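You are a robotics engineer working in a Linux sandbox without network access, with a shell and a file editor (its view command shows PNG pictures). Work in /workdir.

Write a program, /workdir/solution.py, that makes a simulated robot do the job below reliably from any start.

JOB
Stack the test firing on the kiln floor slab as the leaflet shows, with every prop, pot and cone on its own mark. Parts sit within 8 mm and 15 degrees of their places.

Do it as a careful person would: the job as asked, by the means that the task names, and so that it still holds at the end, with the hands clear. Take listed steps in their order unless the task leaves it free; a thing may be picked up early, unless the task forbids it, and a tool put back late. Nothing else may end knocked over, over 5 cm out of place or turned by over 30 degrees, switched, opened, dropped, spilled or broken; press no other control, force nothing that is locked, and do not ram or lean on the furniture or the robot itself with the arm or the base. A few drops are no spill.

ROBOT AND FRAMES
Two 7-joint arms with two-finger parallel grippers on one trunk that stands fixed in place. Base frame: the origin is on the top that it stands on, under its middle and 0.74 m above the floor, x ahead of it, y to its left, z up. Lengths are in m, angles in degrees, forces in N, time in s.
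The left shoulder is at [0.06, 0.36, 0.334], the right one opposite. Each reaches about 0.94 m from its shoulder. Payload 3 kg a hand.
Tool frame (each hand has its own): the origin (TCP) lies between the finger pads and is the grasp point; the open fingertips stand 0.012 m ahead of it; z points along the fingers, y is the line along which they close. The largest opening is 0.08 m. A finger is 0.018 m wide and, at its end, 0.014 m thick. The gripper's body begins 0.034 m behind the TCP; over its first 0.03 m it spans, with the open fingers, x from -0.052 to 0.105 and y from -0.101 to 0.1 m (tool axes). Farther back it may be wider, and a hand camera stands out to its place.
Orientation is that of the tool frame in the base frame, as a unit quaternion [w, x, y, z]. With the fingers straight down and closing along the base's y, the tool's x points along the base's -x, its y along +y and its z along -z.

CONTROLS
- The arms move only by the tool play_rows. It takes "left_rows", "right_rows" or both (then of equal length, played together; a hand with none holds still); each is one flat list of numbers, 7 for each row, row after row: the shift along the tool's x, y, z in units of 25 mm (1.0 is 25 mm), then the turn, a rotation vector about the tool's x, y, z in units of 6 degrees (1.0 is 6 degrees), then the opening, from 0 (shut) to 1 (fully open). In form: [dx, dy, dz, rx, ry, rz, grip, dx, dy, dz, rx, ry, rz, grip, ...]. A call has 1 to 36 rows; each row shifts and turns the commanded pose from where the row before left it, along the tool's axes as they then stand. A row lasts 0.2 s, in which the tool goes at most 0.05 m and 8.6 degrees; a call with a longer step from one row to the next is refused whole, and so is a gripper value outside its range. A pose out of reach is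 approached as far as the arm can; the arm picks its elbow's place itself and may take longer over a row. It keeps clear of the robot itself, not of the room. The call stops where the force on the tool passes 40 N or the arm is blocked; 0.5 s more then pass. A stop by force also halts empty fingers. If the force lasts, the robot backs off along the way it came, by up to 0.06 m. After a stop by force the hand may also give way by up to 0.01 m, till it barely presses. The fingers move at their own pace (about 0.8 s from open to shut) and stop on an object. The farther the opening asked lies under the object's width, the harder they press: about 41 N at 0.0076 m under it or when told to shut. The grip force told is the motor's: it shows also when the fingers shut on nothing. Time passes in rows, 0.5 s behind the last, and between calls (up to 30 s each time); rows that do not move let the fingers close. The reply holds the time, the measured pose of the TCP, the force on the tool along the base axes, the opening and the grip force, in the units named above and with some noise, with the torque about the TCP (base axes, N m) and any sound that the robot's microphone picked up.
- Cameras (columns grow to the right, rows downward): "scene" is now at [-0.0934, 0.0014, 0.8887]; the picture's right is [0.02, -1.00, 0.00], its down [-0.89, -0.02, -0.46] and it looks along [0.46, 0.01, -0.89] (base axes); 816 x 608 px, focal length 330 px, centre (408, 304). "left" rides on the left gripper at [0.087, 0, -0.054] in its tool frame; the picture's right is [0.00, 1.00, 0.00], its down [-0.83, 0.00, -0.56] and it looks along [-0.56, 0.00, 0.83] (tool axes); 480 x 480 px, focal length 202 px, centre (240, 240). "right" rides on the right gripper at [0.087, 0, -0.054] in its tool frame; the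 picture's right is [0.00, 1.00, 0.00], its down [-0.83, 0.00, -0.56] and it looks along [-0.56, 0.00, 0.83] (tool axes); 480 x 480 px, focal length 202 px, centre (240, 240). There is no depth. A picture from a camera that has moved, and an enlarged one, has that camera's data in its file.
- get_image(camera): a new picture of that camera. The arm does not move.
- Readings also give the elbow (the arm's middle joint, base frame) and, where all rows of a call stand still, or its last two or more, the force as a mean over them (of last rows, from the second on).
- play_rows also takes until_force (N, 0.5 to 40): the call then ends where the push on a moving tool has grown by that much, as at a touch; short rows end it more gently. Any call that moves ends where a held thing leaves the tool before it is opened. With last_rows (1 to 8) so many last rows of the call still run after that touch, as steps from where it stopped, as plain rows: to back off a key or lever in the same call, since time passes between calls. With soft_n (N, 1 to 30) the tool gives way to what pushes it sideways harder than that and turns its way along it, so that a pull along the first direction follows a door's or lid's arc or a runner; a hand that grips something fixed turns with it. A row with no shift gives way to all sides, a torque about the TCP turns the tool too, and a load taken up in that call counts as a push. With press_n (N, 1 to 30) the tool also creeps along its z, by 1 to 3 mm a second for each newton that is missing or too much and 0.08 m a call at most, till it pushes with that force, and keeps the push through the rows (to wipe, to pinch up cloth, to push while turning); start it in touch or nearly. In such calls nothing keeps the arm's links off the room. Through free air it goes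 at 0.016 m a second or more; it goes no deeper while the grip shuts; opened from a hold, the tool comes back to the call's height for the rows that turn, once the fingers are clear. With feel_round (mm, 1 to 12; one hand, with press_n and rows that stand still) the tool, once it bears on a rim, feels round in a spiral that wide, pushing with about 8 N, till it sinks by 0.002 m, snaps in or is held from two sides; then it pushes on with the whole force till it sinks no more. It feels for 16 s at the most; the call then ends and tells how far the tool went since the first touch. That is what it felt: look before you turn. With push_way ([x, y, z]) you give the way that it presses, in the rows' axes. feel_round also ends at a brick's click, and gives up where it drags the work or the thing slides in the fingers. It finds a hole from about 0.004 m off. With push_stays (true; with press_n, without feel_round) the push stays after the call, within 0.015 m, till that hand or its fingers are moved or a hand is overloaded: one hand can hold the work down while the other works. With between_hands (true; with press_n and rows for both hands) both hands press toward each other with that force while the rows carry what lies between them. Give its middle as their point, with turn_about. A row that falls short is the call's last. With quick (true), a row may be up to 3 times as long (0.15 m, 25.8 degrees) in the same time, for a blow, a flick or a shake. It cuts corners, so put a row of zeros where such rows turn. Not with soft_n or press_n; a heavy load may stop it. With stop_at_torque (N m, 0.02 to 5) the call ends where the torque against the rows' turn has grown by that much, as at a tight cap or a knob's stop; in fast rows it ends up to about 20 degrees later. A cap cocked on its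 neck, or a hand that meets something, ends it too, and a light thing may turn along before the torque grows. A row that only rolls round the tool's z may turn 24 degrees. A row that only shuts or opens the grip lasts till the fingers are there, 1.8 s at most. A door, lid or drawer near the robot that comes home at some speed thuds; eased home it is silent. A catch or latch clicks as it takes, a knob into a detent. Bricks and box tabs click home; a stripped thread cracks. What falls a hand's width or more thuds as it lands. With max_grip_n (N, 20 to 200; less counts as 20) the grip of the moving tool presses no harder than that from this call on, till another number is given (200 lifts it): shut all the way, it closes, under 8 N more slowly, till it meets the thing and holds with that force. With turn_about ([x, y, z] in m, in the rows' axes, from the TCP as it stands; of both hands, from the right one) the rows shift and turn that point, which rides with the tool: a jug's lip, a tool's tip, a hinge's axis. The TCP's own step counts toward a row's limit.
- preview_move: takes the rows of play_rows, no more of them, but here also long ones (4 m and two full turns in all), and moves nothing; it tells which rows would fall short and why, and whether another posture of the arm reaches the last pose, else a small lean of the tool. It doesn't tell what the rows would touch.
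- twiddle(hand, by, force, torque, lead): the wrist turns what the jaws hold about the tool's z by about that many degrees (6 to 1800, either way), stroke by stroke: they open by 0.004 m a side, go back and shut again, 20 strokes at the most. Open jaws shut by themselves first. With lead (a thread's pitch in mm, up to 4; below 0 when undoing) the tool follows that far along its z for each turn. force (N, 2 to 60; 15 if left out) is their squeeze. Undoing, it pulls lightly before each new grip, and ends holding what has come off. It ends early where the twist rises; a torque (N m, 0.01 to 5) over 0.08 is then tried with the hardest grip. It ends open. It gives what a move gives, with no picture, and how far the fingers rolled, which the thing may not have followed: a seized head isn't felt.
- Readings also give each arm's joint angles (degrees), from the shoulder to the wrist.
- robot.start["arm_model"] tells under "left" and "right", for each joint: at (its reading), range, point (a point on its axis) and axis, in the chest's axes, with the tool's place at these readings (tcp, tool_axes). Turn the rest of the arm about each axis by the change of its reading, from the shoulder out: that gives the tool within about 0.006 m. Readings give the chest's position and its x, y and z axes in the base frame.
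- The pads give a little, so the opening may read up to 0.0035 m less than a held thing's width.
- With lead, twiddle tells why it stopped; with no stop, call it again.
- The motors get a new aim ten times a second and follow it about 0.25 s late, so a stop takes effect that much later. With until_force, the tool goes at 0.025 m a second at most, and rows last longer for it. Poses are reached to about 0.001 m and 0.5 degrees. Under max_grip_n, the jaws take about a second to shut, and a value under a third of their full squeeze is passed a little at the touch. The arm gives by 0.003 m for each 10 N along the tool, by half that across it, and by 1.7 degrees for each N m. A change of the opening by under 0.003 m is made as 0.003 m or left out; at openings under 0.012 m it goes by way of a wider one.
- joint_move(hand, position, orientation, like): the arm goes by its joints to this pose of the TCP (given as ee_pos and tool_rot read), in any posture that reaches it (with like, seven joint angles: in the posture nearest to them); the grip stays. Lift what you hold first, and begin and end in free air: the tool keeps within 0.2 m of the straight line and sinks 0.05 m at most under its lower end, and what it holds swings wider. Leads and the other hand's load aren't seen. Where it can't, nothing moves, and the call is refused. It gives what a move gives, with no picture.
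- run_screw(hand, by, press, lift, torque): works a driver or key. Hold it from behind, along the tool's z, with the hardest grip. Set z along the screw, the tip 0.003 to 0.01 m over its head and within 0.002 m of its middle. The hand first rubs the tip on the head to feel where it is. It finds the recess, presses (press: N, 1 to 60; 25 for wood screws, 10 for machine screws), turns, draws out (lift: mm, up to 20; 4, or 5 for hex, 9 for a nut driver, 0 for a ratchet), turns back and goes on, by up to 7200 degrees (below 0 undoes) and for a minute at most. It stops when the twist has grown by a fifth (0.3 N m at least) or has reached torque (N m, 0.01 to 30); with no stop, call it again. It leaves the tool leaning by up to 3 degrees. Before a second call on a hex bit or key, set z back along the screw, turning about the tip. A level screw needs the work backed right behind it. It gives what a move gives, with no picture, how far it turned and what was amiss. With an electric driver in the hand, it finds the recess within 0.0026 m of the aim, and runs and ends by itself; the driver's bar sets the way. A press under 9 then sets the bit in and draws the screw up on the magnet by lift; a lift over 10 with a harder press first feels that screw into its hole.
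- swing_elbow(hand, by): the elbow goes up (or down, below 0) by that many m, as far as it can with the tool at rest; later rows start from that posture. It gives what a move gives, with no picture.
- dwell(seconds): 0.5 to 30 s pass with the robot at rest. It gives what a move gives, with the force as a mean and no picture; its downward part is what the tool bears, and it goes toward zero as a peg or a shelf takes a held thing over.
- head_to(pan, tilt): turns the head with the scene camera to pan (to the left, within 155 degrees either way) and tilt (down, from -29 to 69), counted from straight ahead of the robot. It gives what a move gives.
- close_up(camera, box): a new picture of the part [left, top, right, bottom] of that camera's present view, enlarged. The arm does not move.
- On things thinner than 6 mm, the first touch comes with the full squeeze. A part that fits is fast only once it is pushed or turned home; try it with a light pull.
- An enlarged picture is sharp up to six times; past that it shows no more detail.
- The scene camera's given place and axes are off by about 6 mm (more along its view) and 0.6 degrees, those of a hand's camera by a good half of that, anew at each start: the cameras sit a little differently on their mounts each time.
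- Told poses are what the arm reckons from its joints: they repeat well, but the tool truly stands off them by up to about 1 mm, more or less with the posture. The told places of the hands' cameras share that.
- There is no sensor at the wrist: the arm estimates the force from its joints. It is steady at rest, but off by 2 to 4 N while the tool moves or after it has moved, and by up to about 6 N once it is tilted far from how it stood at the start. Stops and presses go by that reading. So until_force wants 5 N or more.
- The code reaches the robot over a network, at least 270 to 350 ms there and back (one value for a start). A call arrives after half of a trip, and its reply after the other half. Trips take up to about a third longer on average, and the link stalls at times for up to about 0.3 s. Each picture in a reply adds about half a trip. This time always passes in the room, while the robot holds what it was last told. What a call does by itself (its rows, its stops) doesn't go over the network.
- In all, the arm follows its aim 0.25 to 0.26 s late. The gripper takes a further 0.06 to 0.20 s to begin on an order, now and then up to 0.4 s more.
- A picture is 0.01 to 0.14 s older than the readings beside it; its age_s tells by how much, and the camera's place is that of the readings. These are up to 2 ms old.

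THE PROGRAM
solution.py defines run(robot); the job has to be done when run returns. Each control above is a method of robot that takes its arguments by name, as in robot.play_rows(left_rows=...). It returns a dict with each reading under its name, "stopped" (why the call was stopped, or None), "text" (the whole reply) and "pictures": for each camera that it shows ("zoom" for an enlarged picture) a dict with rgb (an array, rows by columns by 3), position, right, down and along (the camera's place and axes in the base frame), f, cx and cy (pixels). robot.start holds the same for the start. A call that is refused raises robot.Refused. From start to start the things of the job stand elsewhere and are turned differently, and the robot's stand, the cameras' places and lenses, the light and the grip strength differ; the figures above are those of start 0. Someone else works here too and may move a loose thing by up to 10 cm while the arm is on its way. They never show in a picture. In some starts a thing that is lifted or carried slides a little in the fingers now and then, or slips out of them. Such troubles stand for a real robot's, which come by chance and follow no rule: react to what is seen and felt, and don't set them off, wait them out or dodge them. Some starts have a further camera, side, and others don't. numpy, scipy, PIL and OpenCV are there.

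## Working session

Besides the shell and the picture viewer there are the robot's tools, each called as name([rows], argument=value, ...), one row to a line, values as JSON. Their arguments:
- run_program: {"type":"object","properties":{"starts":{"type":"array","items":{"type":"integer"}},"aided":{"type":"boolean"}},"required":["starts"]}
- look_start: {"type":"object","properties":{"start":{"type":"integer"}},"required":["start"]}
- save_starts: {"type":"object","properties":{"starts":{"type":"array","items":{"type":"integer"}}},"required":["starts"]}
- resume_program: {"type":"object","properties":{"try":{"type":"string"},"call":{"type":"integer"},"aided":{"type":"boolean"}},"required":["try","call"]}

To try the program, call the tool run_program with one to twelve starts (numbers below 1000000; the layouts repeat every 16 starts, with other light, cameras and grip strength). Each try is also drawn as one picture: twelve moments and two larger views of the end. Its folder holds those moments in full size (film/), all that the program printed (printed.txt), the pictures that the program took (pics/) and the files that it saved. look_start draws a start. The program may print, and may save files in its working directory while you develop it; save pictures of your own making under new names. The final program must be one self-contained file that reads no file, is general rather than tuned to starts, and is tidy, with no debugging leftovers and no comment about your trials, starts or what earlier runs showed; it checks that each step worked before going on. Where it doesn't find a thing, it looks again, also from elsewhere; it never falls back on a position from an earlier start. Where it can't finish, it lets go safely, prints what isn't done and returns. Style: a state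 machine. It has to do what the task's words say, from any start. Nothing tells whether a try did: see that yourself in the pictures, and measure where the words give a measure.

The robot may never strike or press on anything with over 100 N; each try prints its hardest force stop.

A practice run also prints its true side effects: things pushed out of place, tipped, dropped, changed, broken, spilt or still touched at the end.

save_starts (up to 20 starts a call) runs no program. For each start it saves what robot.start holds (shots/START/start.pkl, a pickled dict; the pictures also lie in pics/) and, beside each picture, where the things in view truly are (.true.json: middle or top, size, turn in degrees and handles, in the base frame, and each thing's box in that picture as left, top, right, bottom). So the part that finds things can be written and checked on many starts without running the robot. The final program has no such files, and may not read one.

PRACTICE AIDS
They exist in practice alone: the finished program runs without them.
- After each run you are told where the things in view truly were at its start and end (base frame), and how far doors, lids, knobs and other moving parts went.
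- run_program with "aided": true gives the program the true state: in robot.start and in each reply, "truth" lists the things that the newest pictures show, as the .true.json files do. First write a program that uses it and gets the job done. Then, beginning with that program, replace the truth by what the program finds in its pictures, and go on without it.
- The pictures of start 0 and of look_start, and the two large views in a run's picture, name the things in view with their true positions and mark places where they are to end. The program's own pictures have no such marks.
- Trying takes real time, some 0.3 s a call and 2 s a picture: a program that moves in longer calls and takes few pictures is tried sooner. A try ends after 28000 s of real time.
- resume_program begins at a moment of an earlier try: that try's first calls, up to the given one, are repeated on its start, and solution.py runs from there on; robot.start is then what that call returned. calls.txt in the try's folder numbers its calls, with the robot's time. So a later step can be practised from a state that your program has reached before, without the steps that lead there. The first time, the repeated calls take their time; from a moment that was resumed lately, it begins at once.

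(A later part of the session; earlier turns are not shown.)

```bash
cd /workdir && cat src/2_vision.py
```

```text
# ---------------------------------------------------------------- vision

# Hue, greatest departure from it, and least and greatest saturation, with the slab as white.
COLOURS = {
    "blue": (223, 20, 0.4, 1), "green": (116, 30, 0.3, 1), "teal": (175, 28, 0.22, 1),
    "yellow": (50, 14, 0.6, 1), "red": (357, 12, 0.54, 1), "pink": (346, 22, 0.18, 0.54),
    "clay": (17, 15, 0.4, 0.9), "wood": (42, 24, 0.12, 0.6), "cloth": (37, 25, 0.51, 1),
    "white": (0, 180, 0, 0.22), "grey": (0, 180, 0, 0.2),
}
# Pale things take on the table's tint in the shade, and wood burns out in glare; all else fades to black.
FADED = {"white": "wood", "grey": "wood", "wood": "white"}
# Qualities of a pixel, as weights of a view's features.
LIGHTNESS, GREYNESS = np.array([[1, 0, 0, 0], [-1, 0, 0, 1]], np.float32)
CAMERA_ON_TOOL = pose((0.087, 0, -0.054), turn(Y, -34.2) @ turn(Z, 90))

# How far a fit may move a pose: along x, y, z in m and about them in radians.
FREE = np.array([0.01, 0.01, 0.01, 0.3, 0.3, 0.3])
TIPPING = np.array([0.01, 0.01, 0.001, 0.3, 0.3, 0.3])
SLIDING = np.array([0.01, 0.01, 1e-6, 1e-5, 1e-5, 0.3])
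SINKING = np.array([5e-5, 0.01, 0.01, 0.3, 0.002, 0.3])
HOVERING = np.array([0.01, 0.01, 3e-4, 0.01, 0.01, 0.3])

Sighting = namedtuple("Sighting", "pose edges colour seen")
Edges = namedtuple("Edges", "points pixels normals weights offsets clearness scale share")


def finger_solids(tool, opening):
    """The parts of a gripper that stand in its own camera's view."""
    parts = [grid((-0.021, 0.021), (-0.1, 0.1), (-0.07, -0.034))]
    for side in (-1, 1):
        for section in ([(0, 12), (15, 12), (15, -6), (0, -6)],
                        [(6, -6), (15, -6), (27, -25), (27, -36), (10, -36), (10, -23)]):
            parts.append(np.array([[x * MM, side * (opening / 2 + y * MM), z * MM]
                                   for y, z in section for x in (-9.5, 9.5)]))
    return [Solid(apply(tool, part)) for part in parts]


def told_pose(picture):
    axes = np.array([picture["right"], picture["down"], picture["along"]]).T
    return pose(picture["position"], Rotation.from_matrix(axes).as_matrix())


class Camera:
    """What is learnt about a hand's camera: how it sits, and what white looks like."""

    def __init__(self):
        self.mount = np.eye(4)
        self.offset = np.zeros(3)
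        self.white = np.ones(3, np.float32)


class View:
    """A picture from a hand's camera, with the means to project into it."""

    def __init__(self, picture, camera, opening):
        self.picture, self.camera, self.opening = picture, camera, opening
        self.told = shifted(told_pose(picture), -camera.offset)
        self.tool = self.told @ inverse(CAMERA_ON_TOOL)
        self.frame = self.told @ camera.mount
        self.eye = self.frame[:3, 3]
        self.focal = picture["f"]
        self.centre = np.array([picture["cx"], picture["cy"]]) - 0.5
        self.size = np.array(picture["rgb"].shape[1::-1])
        self.gripper = finger_solids(self.tool, opening)
        self.cache = {}

    def renewed(self):
        return View(self.picture, self.camera, self.opening)

    def project(self, points, frame=None):
        frame = self.frame if frame is None else frame
        local = (points - frame[:3, 3]) @ frame[:3, :3]
        return local[..., :2] * (self.focal / np.maximum(local[..., 2:], 1e-3)) + self.centre

    def shows(self, points, blockers=(), border=3):
        pixels = self.project(points)
        shown = ((pixels > border) & (pixels < self.size - 1 - border)).all(1)
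        for solid in [*self.gripper, *blockers]:
            corners = self.project(solid.corners)
            near = shown & ((pixels > corners.min(0) - 9) & (pixels < corners.max(0) + 9)).all(1)
            if near.any():
                shown[near] = ~solid.hides(points[near], self.eye)
        return shown

    @cached_property
    def smooth(self):
        return cv2.GaussianBlur(self.picture["rgb"].astype(np.float32), (0, 0), 0.8) / self.camera.white

    @cached_property
    def features(self):
        """Log brightness, two colour contrasts, and the log of the darkest channel."""
        red, green, blue = cv2.split(np.log(self.smooth + 40))
        return cv2.merge([(red + green + blue) / 3, red - green, green - blue, np.minimum(np.minimum(red, green), blue)])

    @cached_property
    def faintest(self):
        """The weakest step that counts as an edge in this picture's grain."""
        steps = length(self.features[::3, 2:, :3] - self.features[::3, :-2, :3])
        return max(0.014, 1.5 * float(np.percentile(steps, 40)))

    @cached_property
    def clear(self):
        """Which pixels of the flattened picture are neither its border nor the gripper."""
        clear = np.pad(np.ones(self.size[::-1] - 2, np.uint8), 1)
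        for solid in self.gripper:
            cv2.fillConvexPoly(clear, cv2.convexHull(np.clip(self.project(solid.corners), -9999, 9999).astype(np.int32)), 0)
        return clear.ravel() > 0

    def mask(self, colour):
        if colour not in self.cache:
            hue, saturation, value = cv2.split(cv2.cvtColor(self.smooth + 1, cv2.COLOR_RGB2HSV))
            self.cache["black"] = value < 25
            for name, (middle, spread, least, most) in COLOURS.items():
                self.cache[name] = (np.abs(wrap(hue - middle)) <= spread) & (saturation >= least) & (saturation <= most)
        return self.cache[colour]

    def edge_maps(self, slack):
        """For eight directions, how clearly an edge lies within so many pixels (0 to 255)."""
        if slack not in self.cache:
            if slack:
                disc = cv2.getStructuringElement(cv2.MORPH_ELLIPSE, (2 * slack + 1,) * 2)
                maps = [cv2.GaussianBlur(cv2.dilate(sharp, disc), (0, 0), 0.6 * slack) for sharp in self.edge_maps(0)]
            else:
                du, dv = (cv2.Sobel(self.features[..., :3], -1, k, 1 - k, scale=0.25) for k in (1, 0))
                uu, uv, vv = dot(du, du), dot(du, dv), dot(dv, dv)
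                whole = uu + vv + 1e-9
                strength = 255 * whole / (whole + (1.8 * self.faintest) ** 2)
                maps = [(strength * ((uu * c * c + 2 * uv * c * s + vv * s * s) / whole) ** 6).astype(np.uint8)
                        for c, s, _ in (turn(Z, np.arange(8) * 22.5) @ X).tolist()]
            self.cache[slack] = np.array(maps)
        return self.cache[slack]

    def index(self, points):
        """Where points fall in the flattened picture."""
        pixels = np.clip(self.project(points) + 0.5, 0, self.size - 1).astype(np.int32)
        return pixels[..., 1] * self.size[0] + pixels[..., 0]

    def trace(self, shape, frame):
        """A shape's outline rows, their places in the room, and their normals in the picture."""
        rows = shape.outline((self.eye - frame[:3, 3]) @ frame[:3, :3])
        points = apply(frame, rows[:, :3])
        along = unit(self.project(apply(frame, rows[:, :3] + 1e-4 * rows[:, 3:6])) - self.project(points))
        return rows, points, along[:, ::-1] * [1, -1]


def find_edges(shape, frame, view, reach, blockers):
    """Seeks the picture's edges within reach of the outline of a shape at this pose."""
    rows, points, normals = view.trace(shape, frame)
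    shown = view.shows(points, blockers)
    if shown.sum() < 8:
        return None
    share = rows[shown, 6].sum() / rows[:, 6].sum()
    rows, points, normals = rows[shown], points[shown], normals[shown]
    pixels = view.project(points)
    scale = (points - view.eye) @ view.frame[:3, 2] / view.focal
    span = int(np.clip(reach / np.median(scale), 3, 40))
    steps = np.arange(-span - 2, span + 3)
    aside = normals[:, ::-1] * [1, -1] * np.clip(0.5 * MM / scale, 1, 3)[:, None]

    def slopes(middle):
        line = middle[:, None] + steps[:, None] * normals[:, None]
        values = sum(cv2.remap(view.features, (line + k * aside[:, None]).astype(np.float32), None,
                               cv2.INTER_LINEAR, borderMode=cv2.BORDER_REPLICATE) for k in (-1, 0, 1)) / 3
        return values[:, 2:] - values[:, :-2]

    strength = length(slopes(pixels)[..., :3])
    printed = rows[:, 7] > 0
    if printed.any():
        border = view.project(apply(frame, rows[:, :3] + rows[:, 7:] * np.cross(Z, rows[:, 3:6])))
        half = np.maximum(np.abs(dot(border - pixels, normals)), 1)[:, None] * normals
        falling, rising = -slopes(pixels - half)[..., 3], slopes(pixels + half)[..., 3]
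        strength[printed] = np.sqrt(np.maximum(falling, 0) * np.maximum(rising, 0))[printed]
    before, peak, after = strength[:, :-2], strength[:, 1:-1], strength[:, 2:]
    offsets = steps[2:-2] + 0.5 * (after - before) / np.maximum(2 * peak - before - after, 1e-6)
    clearness = ((peak >= before) & (peak > after) & (peak > view.faintest)) * peak ** 2 / (peak ** 2 + (2.5 * view.faintest) ** 2)
    return Edges(rows[:, :3], pixels, normals, rows[:, 6], np.clip(offsets, -span, span) * scale[:, None], clearness, scale, share)


def drift(edges, frame, view, camera_frame=None):
    """How far each point of the outline lies from where its edges were sought, in m."""
    return dot(view.project(apply(frame, edges.points), camera_frame) - edges.pixels, edges.normals) * edges.scale


def match(edges, drifted, spread):
    """For each point of the outline, the way to the edges near it, and how sure that is."""
    ways = edges.offsets - np.reshape(drifted, (-1, 1))
    odds = edges.clearness * np.exp(-0.5 * (ways / np.maximum(spread, edges.scale)[:, None]) ** 2)
    total = odds.sum(1)
    return dot(odds, ways) / (total + 1e-9), total / (total + 0.2)


def fit(shape, start, views, freedom, blockers=(), reach=4 * MM, axes=np.eye(3)):
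    """Moves a pose, as far as freedom (along these axes) lets it, till the outline lies on edges."""
    frame, moved = start, np.zeros(6)
    while True:
        matches = [(view, find_edges(shape, frame, view, reach, blockers)) for view in views]
        matches = [(view, edges) for view, edges in matches if edges]
        views = [view for view, _ in matches]
        for _ in range(4):
            stiffness, pull = np.diag(freedom ** -2.0), -moved / freedom ** 2
            stiffness[3:, 3:] += shape.round * 1e9 * np.outer(frame[:3, 2] @ axes, frame[:3, 2] @ axes)
            for view, edges in matches:
                points = apply(frame, edges.points)
                slant = dot(edges.normals, edges.pixels - view.centre) / view.focal
                way = np.c_[edges.normals, -slant] @ view.frame[:3, :3].T
                slope = np.c_[way @ axes, np.cross(points - frame[:3, 3], way) @ axes]
                error, sureness = match(edges, drift(edges, frame, view), 0.4 * reach)
                weight = edges.weights * sureness / np.maximum(edges.scale, 1.5 * reach - 0.8 * MM) ** 2
                stiffness += slope.T @ (slope * weight[:, None])
                pull += slope.T @ (weight * error)
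            moved += np.linalg.solve(stiffness, pull)
            frame = pose(start[:3, 3] + axes @ moved[:3], Rotation.from_rotvec(axes @ moved[3:]).as_matrix() @ start[:3, :3])
        if reach < 1.0 * MM:
            return judge(shape, frame, views, blockers)
        reach *= 0.65


def judge(shape, frame, views, blockers=()):
    """How well the outline lies on edges all round, what share has the right colour, and how much is in view."""
    hits, tries, colour_hits, seen = np.zeros(8), np.zeros(8), np.zeros(2), 0.0
    for view in views:
        edges = find_edges(shape, frame, view, 1 * MM, blockers)
        if edges is None:
            continue
        seen = max(seen, edges.share)
        misses = edges.offsets / np.maximum(0.5 * MM, 1.3 * edges.scale)[:, None]
        close = (np.minimum(2 * edges.clearness, 1) / (1 + misses ** 4)).max(1)
        sectors = (heading(edges.pixels - view.project(frame[:3, 3])) // 45).astype(int) % 8
        hits += np.bincount(sectors, edges.weights * close, 8)
        tries += np.bincount(sectors, edges.weights, 8)
        for colour, points in shape.patches((view.eye - frame[:3, 3]) @ frame[:3, :3]):
            points = apply(frame, points)
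            index = view.index(points[view.shows(points, blockers)])
            true, faded = (view.mask(name).ravel()[index] for name in (colour, FADED.get(colour, "black")))
            colour_hits += np.maximum(true, 0.6 * faded).sum(), len(index)
    mean = hits.sum() / max(tries.sum(), 1)
    weakest = ((hits + np.roll(hits, 1) + 2 * mean) / (tries + np.roll(tries, 1) + 2)).min()
    return Sighting(frame, 0.6 * mean + 0.4 * weakest, colour_hits[0] / max(colour_hits[1], 1), seen)


def camouflage(shape, frame, views):
    """The share of a pose's near surroundings that has the shape's own colour."""
    around = apply(frame, shape.skin + 0.012 * unit(shape.skin * [1, 1, 0]))
    tints = np.concatenate([view.mask(shape.colour).ravel()[view.index(around[view.shows(around)])] for view in views])
    return tints.sum() / max(len(tints), 1)


def prominence(block, frames, views, quality, slack):
    """For each pose of a block, the share of its top's rim along which it has more of a quality than its surroundings."""
    rim = np.vstack([rows[1::3, :3] for a, b, rows in block.rims if (a + b)[2] > 0])
    outward = rim * [1, 1, 0] / block.half
    hits = tries = 0
    for view, width in product(views, (slack + 3 * MM, slack + 12 * MM)):
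        inside, outside = (view.index(apply(frames, rim + side * width * outward)) for side in (-1, 1))
        features, shown = view.features.reshape(-1, 4), view.clear[inside] & view.clear[outside]
        hits += (shown & ((features[inside] - features[outside]) @ quality > 0.03)).sum(-1)
        tries += shown.sum(-1)
    return hits / (tries + 25)


def silhouette(block, start, reach, twist, views, quality, others=()):
    """Searches so far around a pose, and apart from other such blocks, for where a block stands out most."""
    for span, gap, arc, notch in ((reach, 0.018, twist, 8), (0.048, 8 * MM, 12, 3), (0.016, 2 * MM, 5, 1)):
        places = start[:3, 3] + grid(*[spaced(-span, span, gap)] * 2, [0])
        for other in others:
            places = places[length(places - other[:3, 3]) > 1.9 * block.half[1]]
        frames = pose(places, turn(Z, spaced(-arc, arc, notch))[:, None] @ start[:3, :3])
        shares = np.array([prominence(block, row, views, quality, gap) for row in frames])
        leads = frames[shares >= 0.98 * shares.max()]
        start = leads[np.abs(apply(leads - leads.mean(0), block.hull)).sum((1, 2)).argmin()]
    return start, shares.max()


def likeness(shape, frame, shifts, view, step):
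    """For a pose moved by each shift: the shares of outline on edges, of it in view, of right colour, and of it in view."""
    rows, points, normals = view.trace(shape, frame)
    picked = np.searchsorted(np.cumsum(rows[:, 6]), (np.arange(48) + 0.5) / 48 * rows[:, 6].sum())
    layers = np.round(heading(normals[picked]) / 22.5).astype(int) % 8 * view.size.prod()
    depth = max((frame[:3, 3] + shifts.mean(0) - view.eye) @ view.frame[:3, 2], 0.05)
    maps = view.edge_maps(2 ** int(np.clip(np.log2(0.9 * step * view.focal / depth), 0, 4)))
    index = view.index(shifts[:, None] + points[picked])
    shares = [(maps.ravel()[layers + index] * view.clear[index]).mean(1) / 255, view.clear[index].mean(1)]
    patches = [(colour, view.index(shifts[:, None] + apply(frame, patch[::3])))
               for colour, patch in shape.patches((view.eye - frame[:3, 3]) @ frame[:3, :3])]
    clear = np.hstack([view.clear[index] for _, index in patches])
    tinted = np.hstack([view.mask(colour).ravel()[index] for colour, index in patches])
    return shares + [(tinted & clear).mean(1), clear.mean(1)]


def scan(shape, rotations, places, views, step, blockers=(), count=6):
    """Tries a shape resting on each place in each rotation; gives the likeliest poses."""
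    middles = places + Z * shape.rest_height(rotations[0])
    shown = np.array([view.shows(middles, blockers, border=-shape.radius * view.focal) for view in views])
    likely = np.zeros(len(middles), bool)
    for view, seen in zip(views, shown):
        window = (int((shape.radius + 0.01) * view.focal / view.eye[2]),) * 2
        likely |= seen & (cv2.blur(view.mask(shape.colour).astype(np.float32), window).ravel()[view.index(middles)] > 0.25)
    if not likely.any():
        return []
    middles, shown = middles[likely], shown[:, likely]
    cells = np.floor(middles[:, :2] / (0.3 * min(length(view.eye - middles).min() for view in views))) @ [1, 1000]
    leads = []
    for cell in np.unique(cells):
        group, group_shown = middles[cells == cell], shown[:, cells == cell]
        for rotation in rotations:
            frame = pose(group.mean(0), rotation)
            sums = np.zeros((4, len(group)))
            for view, seen in zip(views, group_shown):
                if seen.any():
                    sums[:, seen] += likeness(shape, frame, group[seen] - frame[:3, 3], view, step)
            scores = sums[0] / (sums[1] + 0.25) * (0.3 + 0.7 * sums[2] / (sums[3] + 0.05))
            for _ in range(3):
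                best = scores.argmax()
                leads.append((scores[best], pose(group[best], rotation)))
                scores[length(group - group[best]) < 6 * step] = 0
    chosen = []
    for score, frame in sorted(leads, key=lambda lead: -lead[0]):
        if len(chosen) == count or score < 0.15:
            break
        if all(distance(frame, other) > 5 * step or shape.twist(frame, other) > 40 for other in chosen):
            chosen.append(frame)
    return chosen


def stitch(tiles):
    """One evenly exposed picture from overlapping enlargements, of which the first is the top left one."""
    corners = [(round(tiles[0]["cy"] - tile["cy"]), round(tiles[0]["cx"] - tile["cx"])) for tile in tiles]
    rows, columns, _ = tiles[0]["rgb"].shape
    whole = np.full((*np.max(corners, 0) + (rows, columns), 3), np.nan, np.float32)
    for tile, (top, left) in zip(tiles, corners):
        part = whole[top:top + rows, left:left + columns]
        shared = ~np.isnan(part)
        part[:] = tile["rgb"] * (part[shared].sum() / tile["rgb"][shared].sum() if shared.any() else 1.0)
    return {**tiles[0], "rgb": whole}


def balance_white(view, slab_pose):
    points = apply(slab_pose, grid(spaced(-0.07, 0.07, 0.01), spaced(-0.07, 0.07, 0.01), [0.009]))
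    points = points[view.shows(points)]
    if len(points) > 50:
        white = np.median(view.picture["rgb"].reshape(-1, 3)[view.index(points)], axis=0)
        view.camera.white = (white / white.mean()).astype(np.float32)


def calibrate(views, rough):
    """Finds how a camera sits on its hand from its views of the level slab; gives the slab's pose, or None."""
    slab, camera = SHAPES["slab"], views[0].camera
    places = grid(*[spaced(-0.025, 0.025, 2 * MM)] * 2, [0]) + rough[:3, 3] * [1, 1, 0]
    balance_white(views[0], rough)
    sightings = [(view, fit(slab, lead, [view], FREE, reach=6 * MM)) for view in map(View.renewed, views)
                 for lead in scan(slab, [levelled(rough)[:3, :3]], places, [view], 4 * MM, count=1)]
    note("cal", *[one for _, one in sightings])  #D
    good = [(view.told, inverse(view.frame) @ one.pose) for view, one in sightings if one.edges > 0.7 and one.seen > 0.8]
    if len(good) < 3:
        return None
    told, seen = map(np.array, zip(*good))

    def unpack(values):
        return (pose(values[:3], Rotation.from_rotvec(values[3:6], degrees=True).as_matrix()),
                pose([*values[6:8], slab.height / 2], turn(Z, values[8])))

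    def errors(values):
        """Each in units of what is to be expected of it; depth is less sure than direction."""
        mount, frame = unpack(values)
        measured, rays = told @ mount @ seen, (frame - told)[:, :3, 3]
        off = (measured - frame)[:, :3, 3]
        off -= 0.7 * unit(rays) * dot(off, unit(rays))[:, None]
        askew = Rotation.from_matrix(measured[:, :3, :3] @ frame[:3, :3].T).as_rotvec(degrees=True)
        misfit = np.c_[off / 0.0015, askew / [1.2, 1.2, 0.5]] / length(rays)[:, None]
        return np.r_[misfit.ravel(), values[:6] / [0.005, 0.005, 0.01, 0.4, 0.4, 0.4]]

    result = least_squares(errors, np.r_[np.zeros(6), rough[:2, 3], heading(rough[:3, 0])], loss="soft_l1", x_scale="jac")
    note("misfit", result.fun, "mount", result.x[:6] * [1e3, 1e3, 1e3, 1, 1, 1])  #D
    camera.mount, frame = unpack(result.x)
    return frame if np.median(np.abs(result.fun)) < 2 else None
```

```bash
cd /workdir && cat src/3_table.py; cat dev/t45.py dev/t46.py dev/edit.py dev/lib.py
```

```text
# ---------------------------------------------------------------- the table's contents

LEAFLET_LEAN = 61
BATTEN_TOP = 0.029
PARTS = ["shelf", "holder", "blue", "green", "red", "yellow", "teal", "pink", "white", "prop", "prop", "prop"]
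NAMES = {"slab": "slab", "shelf": "shelf", "holder": "cone holder", "prop": "prop", "blue": "blue beaker", "green": "green vase",
         "red": "red pot", "yellow": "yellow jar", **{colour: colour + " cone" for colour, _ in CONE_HOLES}}
WORKSPACE = Solid(grid((0.0, 0.85), (-0.7, 0.7), (0, 1)))

# An obstacle with a margin below zero is soft, and may be brushed where there is no other way.
Obstacle = namedtuple("Obstacle", "solid skin margin")
Mark = namedtuple("Mark", "kind support x y rise")

# The leaflet's steps, in order.
MARKS = [*(Mark(kind, "slab", x * MM, y * MM, 0) for kind, x, y, _ in SLAB_RINGS),
         Mark("shelf", "slab", 0, 0, SHAPES["prop"].height),
         Mark("holder", "shelf", HOLDER_MARK * MM, 0, 0),
         *(Mark(kind, "holder", 0, y * MM, 1.5 * MM - HOLE_DEPTH) for kind, y in CONE_HOLES),
         *(Mark(kind, "shelf", x * MM, y * MM, 0) for kind, x, y, _ in SHELF_RINGS)]


def worth(sighting):
    return sighting.edges * min(sighting.colour / 0.8, 1) * min(sighting.seen / 0.35, 1)


def best_of(sightings):
    return max(sightings, key=worth, default=Sighting(None, 0.0, 0.0, 0.0))


def near(frame, reach):
    """The area within reach of a pose."""
    return Solid(padded(frame[None, :3, 3], reach))


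def overlap(a, b, margin):
    return a.solid.covers(b.skin, margin).any() or b.solid.covers(a.skin, margin).any()


def rest_rotations(kind):
    """The ways that a part can rest, each at all headings; the proper one comes first."""
    shape = SHAPES[kind]
    if kind in ("slab", "shelf"):
        return [turn(Z, np.arange(0, 360, 8))]
    headings = turn(Z, np.arange(0, 180 if kind == "prop" else 360, 20 if shape.round else 7.5))
    if kind == "holder":
        return [headings @ tipped for tipped in (np.eye(3), *turn(Y, [90, -90, 180]), *turn(X, [90, -90]))]
    ways = [np.eye(3)[None], headings @ turn(Y, 90 - shape.lean)]
    return ways + ([turn(Y, [180])] if shape.foot > -shape.height / 2 else [])


class Thing:
    """Something on the table. Its pose is None while its place is unknown."""

    def __init__(self, kind, frame=None):
        self.kind, self.shape = kind, SHAPES[kind]
        self.put(frame)

    def put(self, frame):
        self.pose = frame
        if frame is not None:
            self.solid, self.skin = Solid(apply(frame, self.shape.hull)), apply(frame, self.shape.skin)

    def obstacle(self):
        return Obstacle(self.solid, self.skin, 1.5 * MM)

    def tilt(self, frame):
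        tilt = angle(frame[:3, 2], Z)
        return min(tilt, 180 - tilt) if self.kind == "prop" else tilt

    def sits_at(self, goal, tolerance=6.5 * MM):
        off = (self.pose - goal)[:3, 3]
        askew = 0 if self.shape.round else angle(self.pose[:3, 0], goal[:3, 0])
        return length(off[:2]) < tolerance and abs(off[2]) < 4 * MM and askew < tolerance / MM and self.tilt(self.pose) < 10


class Table:
    """What is known about the things on the table, and how it is read from pictures."""

    def __init__(self):
        self.slab = Thing("slab")
        self.parts = [Thing(kind) for kind in PARTS]
        self.shelf, self.holder = self.parts[:2]
        self.boards, self.battens = [], []
        self.leaflet = self.cloth = self.shelf_home = None
        self.vacant = []

    def things(self, *but):
        return [thing for thing in (self.slab, *self.boards, *self.parts) if thing.pose is not None and thing not in but]

    def loose(self, *but):
        return [thing for thing in self.parts if thing.pose is not None and thing not in but]

    def missing(self):
        return [thing for thing in (self.slab, *self.parts) if thing.pose is None]

    def obstacles(self, *but):
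        fixed = [self.leaflet, self.cloth, *self.battens]
        return [thing.obstacle() for thing in self.things(*but)] + [one for one in fixed if one]

    def blockers(self, *but):
        return [obstacle.solid for obstacle in self.obstacles(*but)]

    def support(self, mark):
        return getattr(self, mark.support)

    def goal(self, mark):
        support = self.support(mark)
        height = (support.shape.height + SHAPES[mark.kind].height) / 2 + mark.rise
        return levelled(support.pose @ pose([mark.x, mark.y, height]))

    def holder_of(self, mark):
        """The part that sits on a mark, if any."""
        if self.support(mark).pose is None:
            return None
        return next((part for part in self.loose() if part.kind == mark.kind and part.sits_at(self.goal(mark))), None)

    def open_marks(self):
        return [mark for mark in MARKS if not self.holder_of(mark)]

    def seated(self):
        return list(filter(None, map(self.holder_of, MARKS)))

    def spares(self, mark):
        """The parts that could go on a mark, the nearest first."""
        parts = [part for part in self.loose(*self.seated()) if part.kind == mark.kind]
        return sorted(parts, key=lambda part: distance(part.pose, self.goal(mark)))

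    def topmost(self, thing):
        """The thing itself, or the highest of what lies on it."""
        above = [other for other in self.loose(thing)
                 if other.solid.low[2] > thing.solid.low[2] + 2 * MM and overlap(thing, other, -5 * MM)]
        return self.topmost(above[-1]) if above else thing

    def strays(self):
        """The parts that are on or against the slab, but not on their marks."""
        return [part for part in self.loose(*self.seated()) if overlap(self.slab, part, 1 * MM)]

    def riders(self, support):
        """A support and all that is stacked on it."""
        return [thing for thing in self.things(*self.boards)
                if thing.pose[2, 3] >= support.pose[2, 3] and support.solid.covers(thing.pose[None, :3, 3])[0]]

    def exposed(self, things):
        """Those of the things that aren't seated in the shade under the shelf."""
        roofed = self.shelf in self.riders(self.slab)
        covered = [self.holder_of(mark) for mark in MARKS[:len(SLAB_RINGS)] if roofed]
        return [thing for thing in things if thing not in covered]

    def level(self, points, *but):
        """The height of the highest flat support under each point."""
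        flats = [(thing.solid, thing.pose[2, 3] + thing.shape.height / 2 - HOLE_DEPTH * (thing is self.holder))
                 for thing in self.things(*but) if not thing.shape.round and thing.tilt(thing.pose) < 3]
        if self.shelf in but and self.battens:
            flats.append((near(self.shelf_home, 0.06), BATTEN_TOP))
            flats += [(near(self.slab.pose, 0.06), part.solid.high[2]) for part in self.seated() if part.kind == "prop"]
        levels = np.zeros(len(points))
        for solid, top in flats:
            levels = np.maximum(levels, top * (solid.covers(points) & (points[:, 2] > top - 0.012)))
        return levels

    def places(self, area, gap, *but):
        points = grid(spaced(area.low[0], area.high[0], gap), spaced(area.low[1], area.high[1], gap), [1.0])
        points = points[area.covers(points, 1 * MM)]
        return np.c_[points[:, :2], self.level(points, *but)]

    def settle(self, thing, start, view, reach):
        """Fits a thing near a pose, resting on its support unless the picture says otherwise."""
        shape, blockers = thing.shape, self.blockers(thing)
        freedom = FREE if thing is self.shelf else TIPPING
        free = best_of(fit(shape, start, [view], freedom, blockers, share * reach) for share in (1, 0.5))
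        for frame in [levelled(free.pose)] * int(thing.tilt(free.pose) < 12) + [free.pose]:
            points = apply(frame, shape.skin)
            gap = (points[:, 2] - self.level(points - 3 * MM * unit((points - frame[:3, 3]) * [1, 1, 0]), thing)).min()
            ray = frame[:3, 3] - view.eye
            rested = shifted(frame, -ray * gap / min(ray[2], -0.02) * (abs(gap) < 0.012))
            resting = fit(shape, rested, [view], SLIDING, blockers, 2 * MM)
            if worth(resting) > worth(free) - 0.08:
                return resting
        return free

    def examine(self, thing, start, views, reach=5 * MM):
        """Fits a thing in each of the two views that show it best; both must bear it out."""
        skin, blockers = apply(start, thing.shape.skin), self.blockers(thing)
        shares = {view: view.shows(skin, blockers).mean() for view in views}
        showing = sorted((view for view in views if shares[view] > 0.25),
                         key=lambda view: length(view.eye - start[:3, 3]) / view.focal / shares[view])
        sightings = [self.settle(thing, start, view, reach) for view in showing[:2]]
        if not any(one.seen for one in sightings):
            return Sighting(start, 0.0, 0.0, 0.0)
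        edges, colour = np.average([one[1:3] for one in sightings], 0, [one.seen ** 2 for one in sightings])
        return best_of(sightings)._replace(edges=edges, colour=colour)

    def vacancies(self, thing, frame):
        """How often a thing of this kind was looked for at a place in vain."""
        return sum(kind == thing.kind and distance(frame, place) < 0.02 for kind, place in self.vacant)

    def possible(self, thing, frame):
        """Whether a pose is neither inside something else nor a place twice seen to be vacant."""
        solids = [other.solid for other in self.things(thing)] + ([self.leaflet.solid] if self.leaflet else [])
        core = apply(frame, np.vstack([share * thing.shape.skin for share in (0.2, 0.4, 0.6)]))
        return all(solid.gap(core).min() > -2 * MM for solid in solids) and self.vacancies(thing, frame) < 2

    def seek(self, thing, views, area):
        """Searches an area for a thing, standing or fallen, and notes where it is."""
        step = 8 * MM if thing.shape.radius > 0.06 else 3 * MM
        places, blockers = self.places(area, step, thing), self.blockers(thing)
        best, best_rank = None, 0.4
        for way, rotations in enumerate(rest_rotations(thing.kind)):
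            for lead in scan(thing.shape, rotations, places, views, step, blockers):
                sighting = self.examine(thing, lead, views, 1.7 * step)
                merit = worth(sighting) - 0.12 * (way > 0)
                rank = merit - 0.2 * camouflage(thing.shape, sighting.pose, views)
                if merit > 0.5 and rank > best_rank and self.possible(thing, sighting.pose):
                    best, best_rank = sighting.pose, rank
            if best_rank > (0.7 if thing.kind == "white" else 0.55):
                break
        note("seek", thing.kind, best_rank, best, error(thing, best))  #D
        thing.put(best)
        return best is not None

    def track(self, thing, views):
        """Measures a thing again in close views, and searches them if it has moved; forgets it if it is gone."""
        last = thing.pose
        sighting = self.examine(thing, last, views)
        if worth(sighting) < 0.7:
            starts = [shifted(last, 5 * MM * way) for way in (X, -X, Y, -Y, Z, -Z)]
            sighting = best_of([sighting] + [self.examine(thing, start, views) for start in starts])
        note("track", thing.kind, sighting, (sighting.pose - last)[:3, 3] / MM, error(thing, sighting.pose))  #D
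        if worth(sighting) > (0.55 if distance(sighting.pose, last) > 3 * MM else 0.48):
            # A fallen thing's outline may fit in more ways than one, so all of them are compared.
            if thing.tilt(sighting.pose) < 45 or not self.seek(thing, views, near(sighting.pose, 0.012)):
                thing.put(sighting.pose)
        elif not self.seek(thing, views, near(last, 0.13)):
            self.vacant.append((thing.kind, last))
        return thing.pose is not None

    def follow(self, thing, view):
        """Measures a held thing, taking it to have slid straight down unless the picture says otherwise."""
        shape, blockers, last = thing.shape, self.blockers(thing), thing.pose
        axes = turn(Z, heading(view.tool[:3, 1]) - 90)
        # A slender thing's outline shows neither its lean toward the camera nor, from straight above, its height.
        slender = shape.radius < 0.01
        blind = slender and angle(view.eye - last[:3, 3], Z) < 18
        sunk = fit(shape, last, [view], HOVERING if blind else SINKING, blockers, 3 * MM, axes)
        if (sunk.edges < 0.8 or slender) and not blind:
            sunk = best_of([sunk] + [fit(shape, shifted(last, -by * MM * Z), [view], SINKING, blockers, 3 * MM, axes)
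                                     for by in (-4, 4, 8, 12, 16, 20, 24)])
        beside = [shifted(last, view.frame[:3, :3] @ step * MM) for step in grid((-2.5, 0, 2.5), (-2.5, 0, 2.5), [0])]
        tipped = [pose(base[:3, 3] + axes @ [x, 0, z] * MM, turn(axes[:, 1], tip) @ base[:3, :3])
                  for base in (last, sunk.pose) for x, z, tip in grid((-4, 4), (-5, 0, 5), (-35, -15, 0, 15, 35))]
        free = sunk if slender else best_of(fit(shape, start, [view], FREE, blockers) for start in (last, sunk.pose))
        for starts, reach in ((beside, 2 * MM), (tipped, 4 * MM)):
            if max(sunk.edges, free.edges) < 0.8 and not slender:
                free = best_of([free] + [fit(shape, start, [view], FREE, blockers, reach) for start in starts])
        best = free if worth(free) > worth(sunk) + 0.08 else sunk
        note("follow", thing.kind, best, "FREE" * (best is free), worth(free) - worth(sunk), (best.pose - thing.pose)[:3, 3] @ axes / MM, error(thing, best.pose))  #D
        found = worth(best) > (0.65 if distance(best.pose, last) > 5 * MM else 0.4)
        if found:
            thing.put(best.pose)
        return found

    def review(self, things, views, within=1.0):
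        """Of the things that should be in full view from within this distance, those that don't seem to be in their places."""
        doubtful = []
        for thing in things:
            close = [view for view in views if distance(view.frame, thing.pose) < within]
            sighting = self.examine(thing, thing.pose, close)
            if sighting.seen < 0.7:
                continue
            moved = distance(sighting.pose, thing.pose) > 0.012 * min(distance(view.frame, thing.pose) for view in close)
            if moved or worth(sighting) < 0.6: note("review", thing.kind, sighting, distance(sighting.pose, thing.pose) / MM, "was", error(thing, thing.pose))  #D
            faint = worth(sighting) < (0.55 if moved else 0.42) and not self.vacancies(thing, thing.pose)
            if faint or (moved and worth(sighting) > 0.75):
                doubtful.append(thing)
        return doubtful

    def realign(self, support, view):
        """Corrects a support and what is on it by a new measure; tells whether it may still be in its place."""
        sighting = fit(support.shape, support.pose, [view], SLIDING, self.blockers(support))
        note("realign", support.kind, sighting, (sighting.pose - support.pose)[:3, 3] / MM, error(support, sighting.pose))  #D
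< truncated lines 283-289 >
..., views):
        """The leaflet leans back on its stand and faces the slab."""
        shape, lean = SHAPES["leaflet"], turn(Y, LEAFLET_LEAN)
        behind = levelled(self.slab.pose) @ pose([-0.22, 0, shape.rest_height(lean) - self.slab.pose[2, 3]], lean)
        frame, share = silhouette(shape, behind, 0.16, 42, views, GREYNESS)
        note("leaflet", Sighting(frame, share, 0, 0))  #D
        if share > 0.35:
            panel = apply(frame, shape.hull)
            stand = panel * [1, 1, 0] - 0.06 * unit(frame[:3, 2] * [1, 1, 0])
            self.leaflet = Obstacle(Solid(np.vstack([panel, stand])), apply(frame, shape.skin), 8 * MM)
        return self.leaflet is not None

    def find_cloth(self, views):
        """The heap of yellow cloth: what looks like cloth from every side, sloping down to its rim."""
        xs, ys = (spaced(WORKSPACE.low[k], WORKSPACE.high[k], 8 * MM) for k in (0, 1))
        points = grid(xs, ys, np.arange(0.01, 0.115, 0.01))
        yes, no = np.zeros((2, len(points)), bool)
        for view in views:
            index = view.index(points)
            tinted = cv2.morphologyEx(view.mask("cloth").astype(np.uint8), cv2.MORPH_CLOSE, np.ones((9, 9))).ravel()[index] > 0
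            yes |= view.clear[index] & tinted
            no |= view.clear[index] & ~tinted & ~self.leaflet.solid.hides(points, view.eye)
        columns = np.cumprod((yes & ~no).reshape(len(xs), len(ys), -1), axis=2).astype(np.uint8)
        wide = cv2.morphologyEx(columns[..., 0], cv2.MORPH_OPEN, cv2.getStructuringElement(cv2.MORPH_ELLIPSE, (9, 9)))
        count, labels = cv2.connectedComponents(wide)
        if count > 1:
            largest = labels == 1 + np.bincount(labels.ravel())[1:].argmax()
            inward = cv2.distanceTransform(largest.astype(np.uint8), cv2.DIST_L2, 5) * 8 * MM
            heap = points[(columns * largest[..., None] * (1.5 * inward[..., None] + 0.01)).ravel() > points[:, 2]]
            solid = Solid(np.vstack([heap, heap * [1, 1, 0]]))
            self.cloth = Obstacle(solid, solid.corners, -0.025)

    def find_battens(self, views):
        """The shelf is kept on two battens, which it hides."""
        shape, places = self.shelf.shape, self.places(WORKSPACE, 8 * MM) * [1, 1, 0] + Z * BATTEN_TOP
        best = best_of(self.examine(self.shelf, fit(shape, lead, views, SLIDING, self.blockers(), 0.012).pose, views)
                       for lead in scan(shape, rest_rotations("shelf")[0], places, views, 8 * MM, count=3))
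        note("battens", best)  #D
        if worth(best) > 0.5:
            self.shelf_home = pose([*best.pose[:2, 3], BATTEN_TOP + self.shelf.shape.height / 2], levelled(best.pose)[:3, :3])
            self.shelf.put(self.shelf_home)
            self.battens = [Thing("batten", self.shelf_home @ pose([0, y, -0.014])).obstacle() for y in (-0.03, 0.03)]

    def find_board(self, views, around, reach):
        """A board is told from the table's planks by being lighter than what lies around it."""
        shape = SHAPES["board"]
        start = pose([*around[:2, 3], shape.height / 2])
        frame, share = silhouette(shape, start, reach, 90, views, LIGHTNESS, [board.pose for board in self.boards])
        sighting = fit(shape, frame, views, SLIDING, self.blockers())
        note("board", share, sighting)  #D
        if share * (0.3 + sighting.edges) > 0.45:
            self.boards.append(Thing("board", sighting.pose))

    def take_stock(self, views, everywhere):
        """Brings the places of all things up to date from views of the whole table."""
        seated = self.seated()
        for thing in self.review(self.loose(*seated) if seated else self.things(*self.boards), views):
            thing.put(None)
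        if self.slab.pose is None and not self.seek(self.slab, views, WORKSPACE):
            return
        if not self.battens:
            self.find_battens(views)
        if self.battens and not self.boards:
            self.find_board(views, self.shelf_home, 0.09)
        if len(self.boards) < 2:
            self.find_board(views, self.slab.pose, 0.42)
        busy = Solid(padded(np.vstack([solid.corners for solid in self.blockers()]), 0.11))
        for thing in self.missing():
            self.seek(thing, views, WORKSPACE if everywhere else busy)
from lib import *
R=Run('030_start9604'); s=R.state(386); W=unpack(s); P=planner(W,s['readings']); arm=P.arms[1]
print('start',arm.joints,fmt(arm.tool))
end=np.array([52.9,61.0,0,64.4,-8.6,41.1,-151.6]); stop=np.array([62.1,74.5,0.4,32.2,-3.2,87.8,-10.6])
s2=R.state(387); print('stop tool',s2['readings']['right_ee_pos'],'elbow',s2['readings']['right_elbow'],s2['readings']['text'][:300])
def show(j,n):
    e,w,T=arm.forward(j); print(n,j.round(0),'elbow',e,'gap',W.leaflet.solid.gap(np.linspace(arm.shoulder,e,9)).min().round(3),W.leaflet.solid.gap(np.linspace(e,w,9)).min().round(3),fmt(T))
show(stop,'stop')
for j in np.linspace(arm.joints,end,7): show(j,'lin')
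print(W.leaflet.solid.high)
for r in ('030_start8052','030_start9604','030_start9621'):
  R=Run(r); print(r)
  seen=0
  for l in R.log:
    w=l.split()
    if w[3:5]==['==','CARRY'] and seen<7:
        st=R.state(int(w[1][1:])); p=R.pic(int(w[2][1:])); P=planner(Table(),st['readings']); T=told_pose(p)
        arm=min(P.arms,key=lambda a:distance(a.tool,T))
        if arm.name!='left': continue
        seen+=1; N=arm.tool@CAMERA_ON_TOOL; o=(T-N)[:3,3]
        print('  ',arm.name,'base',o/MM,'tool',o@arm.tool[:3,:3]/MM,'rot base',Rotation.from_matrix(T[:3,:3]@N[:3,:3].T).as_rotvec(degrees=True),'cam',Rotation.from_matrix(N[:3,:3].T@T[:3,:3]).as_rotvec(degrees=True))
from lib import *
for f in sorted(glob.glob('runs/*/log.txt')):
    L=open(f).read().splitlines()
    for i,l in enumerate(L):
        if ' swing stopped' in l:
            R=Run(f[5:-8]); c=int(l.split()[1][1:]); end,stop=[np.array(x.split(),float) for x in re.findall(r'\[(.*?)\]',l)]
            s=R.state(c-1); name='left' if 'left hand' in l else 'right'; P=planner(Table(),s['readings']); arm=P.arms[name=='right']
            z=float([x for x in L[:i] if ' route ' in x][-1].split()[5]); st=shifted(arm.tool,Z*max(z-arm.tool[2,3],0)); first=arm.joints+wrap(arm.posture(st)-arm.posture(arm.tool))
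            t=(stop-first)@(end-first)/((end-first)@(end-first))
            print(f[5:-8],c,s['call'],l.split('hand):')[1][:28],'\n   first',first.round(0),'end',end.round(0),'\n   stop',stop.round(0),'lin',(first+t*(end-first)).round(0),round(t,2),'\n   ',fmt(arm.forward(stop)[2]),fmt(arm.forward(first+t*(end-first))[2]),'chord',((1-t)*st+t*arm.forward(end)[2])[:3,3]/MM)
AB=[]
for r in sorted(glob.glob('runs/01[6-9]_*')+glob.glob('runs/025_*')+glob.glob('runs/030_*')):
  R=Run(r[5:]); fs=sorted(glob.glob(f'{R.d}/pics/*_zoom.json'),key=lambda f:int(f.split('/')[-1][:-10])); D={'left':[],'right':[]}
  for l in R.log:
    w=l.split()
    if w[3:5] in (['==','CARRY'],['==','CHOOSE']):
        st=R.state(int(w[1][1:])); T=told_pose(json.load(open(fs[int(w[2][1:])-1]))); P=planner(Table(),st['readings'])
        arm=min(P.arms,key=lambda a:distance(a.tool@CAMERA_ON_TOOL,T)); o=(T@inverse(CAMERA_ON_TOOL)-arm.tool)[:3,3]
        if length(o)<.012: D[arm.name].append((np.c_[np.eye(3),arm.tool[:3,:3]],o/MM))
  for k,v in D.items():
    if len(v)<8: continue
    A=np.vstack([a for a,_ in v]); y=np.concatenate([o for _,o in v]); x=np.linalg.solve(A.T@A+np.diag([.04]*3+[.004]*3),A.T@y); AB.append([*x,np.std(y-A@x)])
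AB=np.array(AB); print(len(AB),'b,a,res mean',AB.mean(0),'\nstd',AB.std(0),'\nmax',np.abs(AB).max(0))
def sub(f,a,b):
    import glob
    f=glob.glob(f'/workdir/src/{f}*.py')[0] if len(str(f))==1 else f
    s=open(f).read(); assert s.count(a)==1,(f,a,s.count(a)); open(f,'w').write(s.replace(a,b))
import pickle,time,sys,glob,os
from sol import *
import sol
from sol import _fmt as fmt, _DEV as DEV
from PIL import Image
np.set_printoptions(suppress=True,precision=2,linewidth=200)
KEY={'slab':'slab','prop':'prop','shelf':'shelf','green':'green','blue':'blue','red':'red','yellow brush':'yellow','holder':'holder','pink':'pink','white':'white','teal':'teal','board':'board','leaflet':'leaflet'}
def truths(T):
    out=[]
    for t in T:
        for k,v in KEY.items():
            if k in t['name']:
                if not any(o[0]==v and length(o[1][:3,3]-t['centre'])<0.005 for o in out):
                    out.append((v,pose(t['centre'],turn(Z,t['yaw']-90)),t.get('tilt',0)))
                break
    return out
def draw(view,items,scale=1,blockers=()):
    im=cv2.resize(np.clip(view.picture['rgb'],0,255).astype(np.uint8),None,fx=scale,fy=scale,interpolation=cv2.INTER_CUBIC)
    for shape,T in items:
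        rows,P,n=view.trace(shape,T); ok=view.shows(P,blockers)
        for u in (view.project(P[ok])+.5)*scale-.5: cv2.circle(im,(int(u[0]*16),int(u[1]*16)),14,(255,0,255),-1,cv2.LINE_AA,4)
    return im
def sheet(ims,cols,out='dev/m.jpg',size=None):
    if size: ims=[cv2.resize(i,(size,size),interpolation=cv2.INTER_AREA) for i in ims]
    ims=list(ims)+[ims[0]*0]*(-len(ims)%cols)
    Image.fromarray(np.vstack([np.hstack(ims[i:i+cols]) for i in range(0,len(ims),cols)])).save(out,quality=90)
def cal_cam(pics,slabT,verbose=False):
    cam=Camera()
    cam.offset=np.median([(told_pose(p)@inverse(CAMERA_ON_TOOL))[:3,3]-t for p,t in pics],axis=0)
    T=calibrate([View(p,cam,0.08) for p,t in pics],slabT); e=0
    if verbose: print(cam.mount[:3,3]*1000,np.degrees(Rotation.from_matrix(cam.mount[:3,:3]).as_rotvec()),(T-slabT)[:3,3]*1000,e*1000,cam.white)
    return cam

def survey(s,cal=True):
    D=pickle.load(open(f'runs/007_start{s}/data.pkl','rb'))
    TT=truths(D['truth']); slab=[t for t in TT if t[0]=='slab'][0][1]
    cams={h:cal_cam([(p,t[0]) for hh,p,t in D['cal'] if hh==h]+[({**p,'rgb':even(p['rgb'])},t[0]) for hh,p,t in D['survey'] if hh==h and cal!=2],slab) if cal else Camera() for h in ('left','right')}
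    V=[]
    for h,p,t in sorted(D['survey'],key=lambda x:-x[2][0][1]):
        r=p['rgb']; V.append(View({**p,'rgb':even(r)},cams[h],0.08))
    return V,TT

def even(r):
    r=r.astype(np.float32)+1; L=np.log(r).mean(2)
    d=[L[:480,479]-L[:480,480],L[480:,479]-L[480:,480],L[479,:480]-L[480,:480],L[479,480:]-L[480,480:]]
    w=np.array([1/(np.percentile(x,80)-np.percentile(x,20)+1e-3) for x in d])**2
    A=np.array([[-1,1,0,0],[0,0,-1,1],[-1,0,1,0],[0,-1,0,1.]])
    g=np.exp(np.linalg.lstsq(A*w[:,None],np.array([np.median(x) for x in d])*w,rcond=1e-9)[0])
    return r*np.kron(g.reshape(2,2),np.ones((480,480)))[...,None].astype(np.float32)
def pack(t):
    return dict(poses=[(x.kind, x.pose) for x in (t.slab, *t.parts, *t.boards)],fixed=[o and (o.solid.corners, o.skin, o.margin) for o in (t.leaflet, t.cloth, None)], home=t.shelf_home)
def unpack(d):
    W=Table()
    for t,(k,T) in zip([W.slab,*W.parts],d['poses']): t.put(T)
    W.boards=[Thing(k,T) for k,T in d['poses'][13:]]
    W.leaflet,W.cloth,W.battens=[o and Obstacle(Solid(o[0]),o[1],o[2]) for o in d['fixed']]; W.shelf_home=d['home']
    W.battens=[Thing("batten", W.shelf_home @ pose([0, y, -0.014])).obstacle() for y in (-0.03, 0.03) if W.shelf_home is not None]
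    return W
def table(s):
    f=f'dev/table{s}.pkl'
    if not os.path.exists(f):
        V,TT=survey(s); W=Table(); W.seek(W.slab,V,WORKSPACE); W.find_leaflet(V); W.find_cloth(V); W.take_stock(V,False)
        pickle.dump(pack(W),open(f,'wb'))
    return unpack(pickle.load(open(f,'rb')))
class Fake:
    def __init__(s,start): s.start=start
def planner(W,readings):
    L=Link(Fake(readings)); arms=[Arm(L,'left'),Arm(L,'right')]; return Planner(W,arms)
def teleport(arm,T):
    R=arm.link.readings; *v,w=Rotation.from_matrix(T[:3,:3]).as_quat()
    R[arm.name+'_ee_pos']=T[:3,3].copy(); R[arm.name+'_tool_rot']=[w,*v]; R[arm.name+'_joint angles']=arm.posture(T)
def crop(v,sh,T,n=60):
    im=draw(v,[(sh,T)],2); u=np.clip(v.project(T[:3,3]),n,v.size-n).astype(int)*2
    return im[u[1]-2*n:u[1]+2*n,u[0]-2*n:u[0]+2*n]

import json
class Run:
    def __init__(s,d):
        s.d=f'runs/{d}'; s.states=pickle.load(open(s.d+'/states.pkl','rb')); s.log=open(s.d+'/log.txt').read().splitlines()
    def pic(s,n):
        f=sorted(glob.glob(f'{s.d}/pics/*_zoom.png'),key=lambda f:int(f.split('/')[-1][:-9]))[n-1]; p=json.load(open(f[:-3]+'json')); p['rgb']=np.array(Image.open(f).convert('RGB')); return p
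    def state(s,call): return [x for x in s.states if x['call']<=call][-1]
    def view(s,n,hand,width):
        c=Camera(); vars(c).update(s.states[-1]['cams'][hand=='right']); return View(s.pic(n),c,width)
    def table(s,call): return unpack(s.state(call))
import re
def parse(l):
    m=re.search(r'<\((\S+) (\S+) (\S+) yaw(\S+) tilt([\d.]+)(?:@(\S+))?\)',l); v=[float(x or 0) for x in m.groups()]
    T=pose(np.array(v[:3])*MM,turn(Z,v[5])@turn(Y,v[4] if m[6] else 0)@turn(Z,v[3]-v[5]))
    e=re.search(r'ERR\[(.*?)\]',l); return T,(e and np.array(e[1].split(),float)*MM)
def events(R,word,kinds=None):
    arm=None
    for l in R.log:
        w=l.split()
        if w[3]=='transfer' and w[4]!='None': arm=w[4][1:]; op=float(w[w.index('open')+1])*MM
        if w[3]=='width': wd=float(w[4])*MM
        if w[3]==word and (kinds is None or w[4] in kinds): yield dict(kind=w[4],arm=arm,call=int(w[1][1:]),p=int(w[2][1:]),open=wd if word in('follow','realign') else op,line=l)
def collect(pattern,word,kinds):
    S=[]
    for d in sorted(glob.glob(f'runs/{pattern}')):
        R=Run(d[5:])
        for e in events(R,word,kinds):
            T,err=parse(e['line'])
            if err is not None and length(err)<.006: S.append({**e,'run':d[5:],'T':shifted(T,-err),'tilt':float(e['line'].split()[-1]),'view':R.view(e['p'],e['arm'],e['open'])})
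    return S
def run_survey(R,first=1):
    V=[]
    for k in range(4):
        p=stitch([R.pic(first+4*k+i) for i in range(4)]); c=Camera(); vars(c).update(R.states[-1]['cams'][p['position'][1]<0]); V.append(View(p,c,.08))
    return V
def spoiler(R,mode,sides=(1,-1)):
    rng=np.random.default_rng(0); pic=R.pic; gain={}
    P=[pic(n) for n in range(1,17)]
    for s in (1,-1):
        T=unpack([x for x in R.states if x['state']=='CHOOSE'][0]).slab.pose; pts=apply(T,grid(spaced(-.07,.07,.01),spaced(-.07,.07,.01),[.009]))
        val=np.concatenate([v.picture['rgb'].reshape(-1,3)[v.index(pts[v.shows(pts)])][:,1] for v in (View(p,Camera(),.08) for p in P if p['position'][1]*s>0)])
        g=dict(bright=325,dark=135,none=1)[mode]/np.median(val)
        gain[s]=g
    def spoil(n,s=None):
        p=pic(n); s=s or ((1 if p['position'][1]>0 else -1) if n<=16 else 1 if n<=19 else -1)
        if mode=='none' or s not in sides: return p
        r=p['rgb'].astype(np.float32)*np.float32(gain[s])
        if mode=='dark': r=cv2.GaussianBlur(r,(0,0),.8)+cv2.GaussianBlur(rng.normal(0,5,r.shape).astype(np.float32),(0,0),.6)
        return {**p,'rgb':np.clip(r,0,255).round().astype(np.uint8)}
    R.pic=spoil
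```

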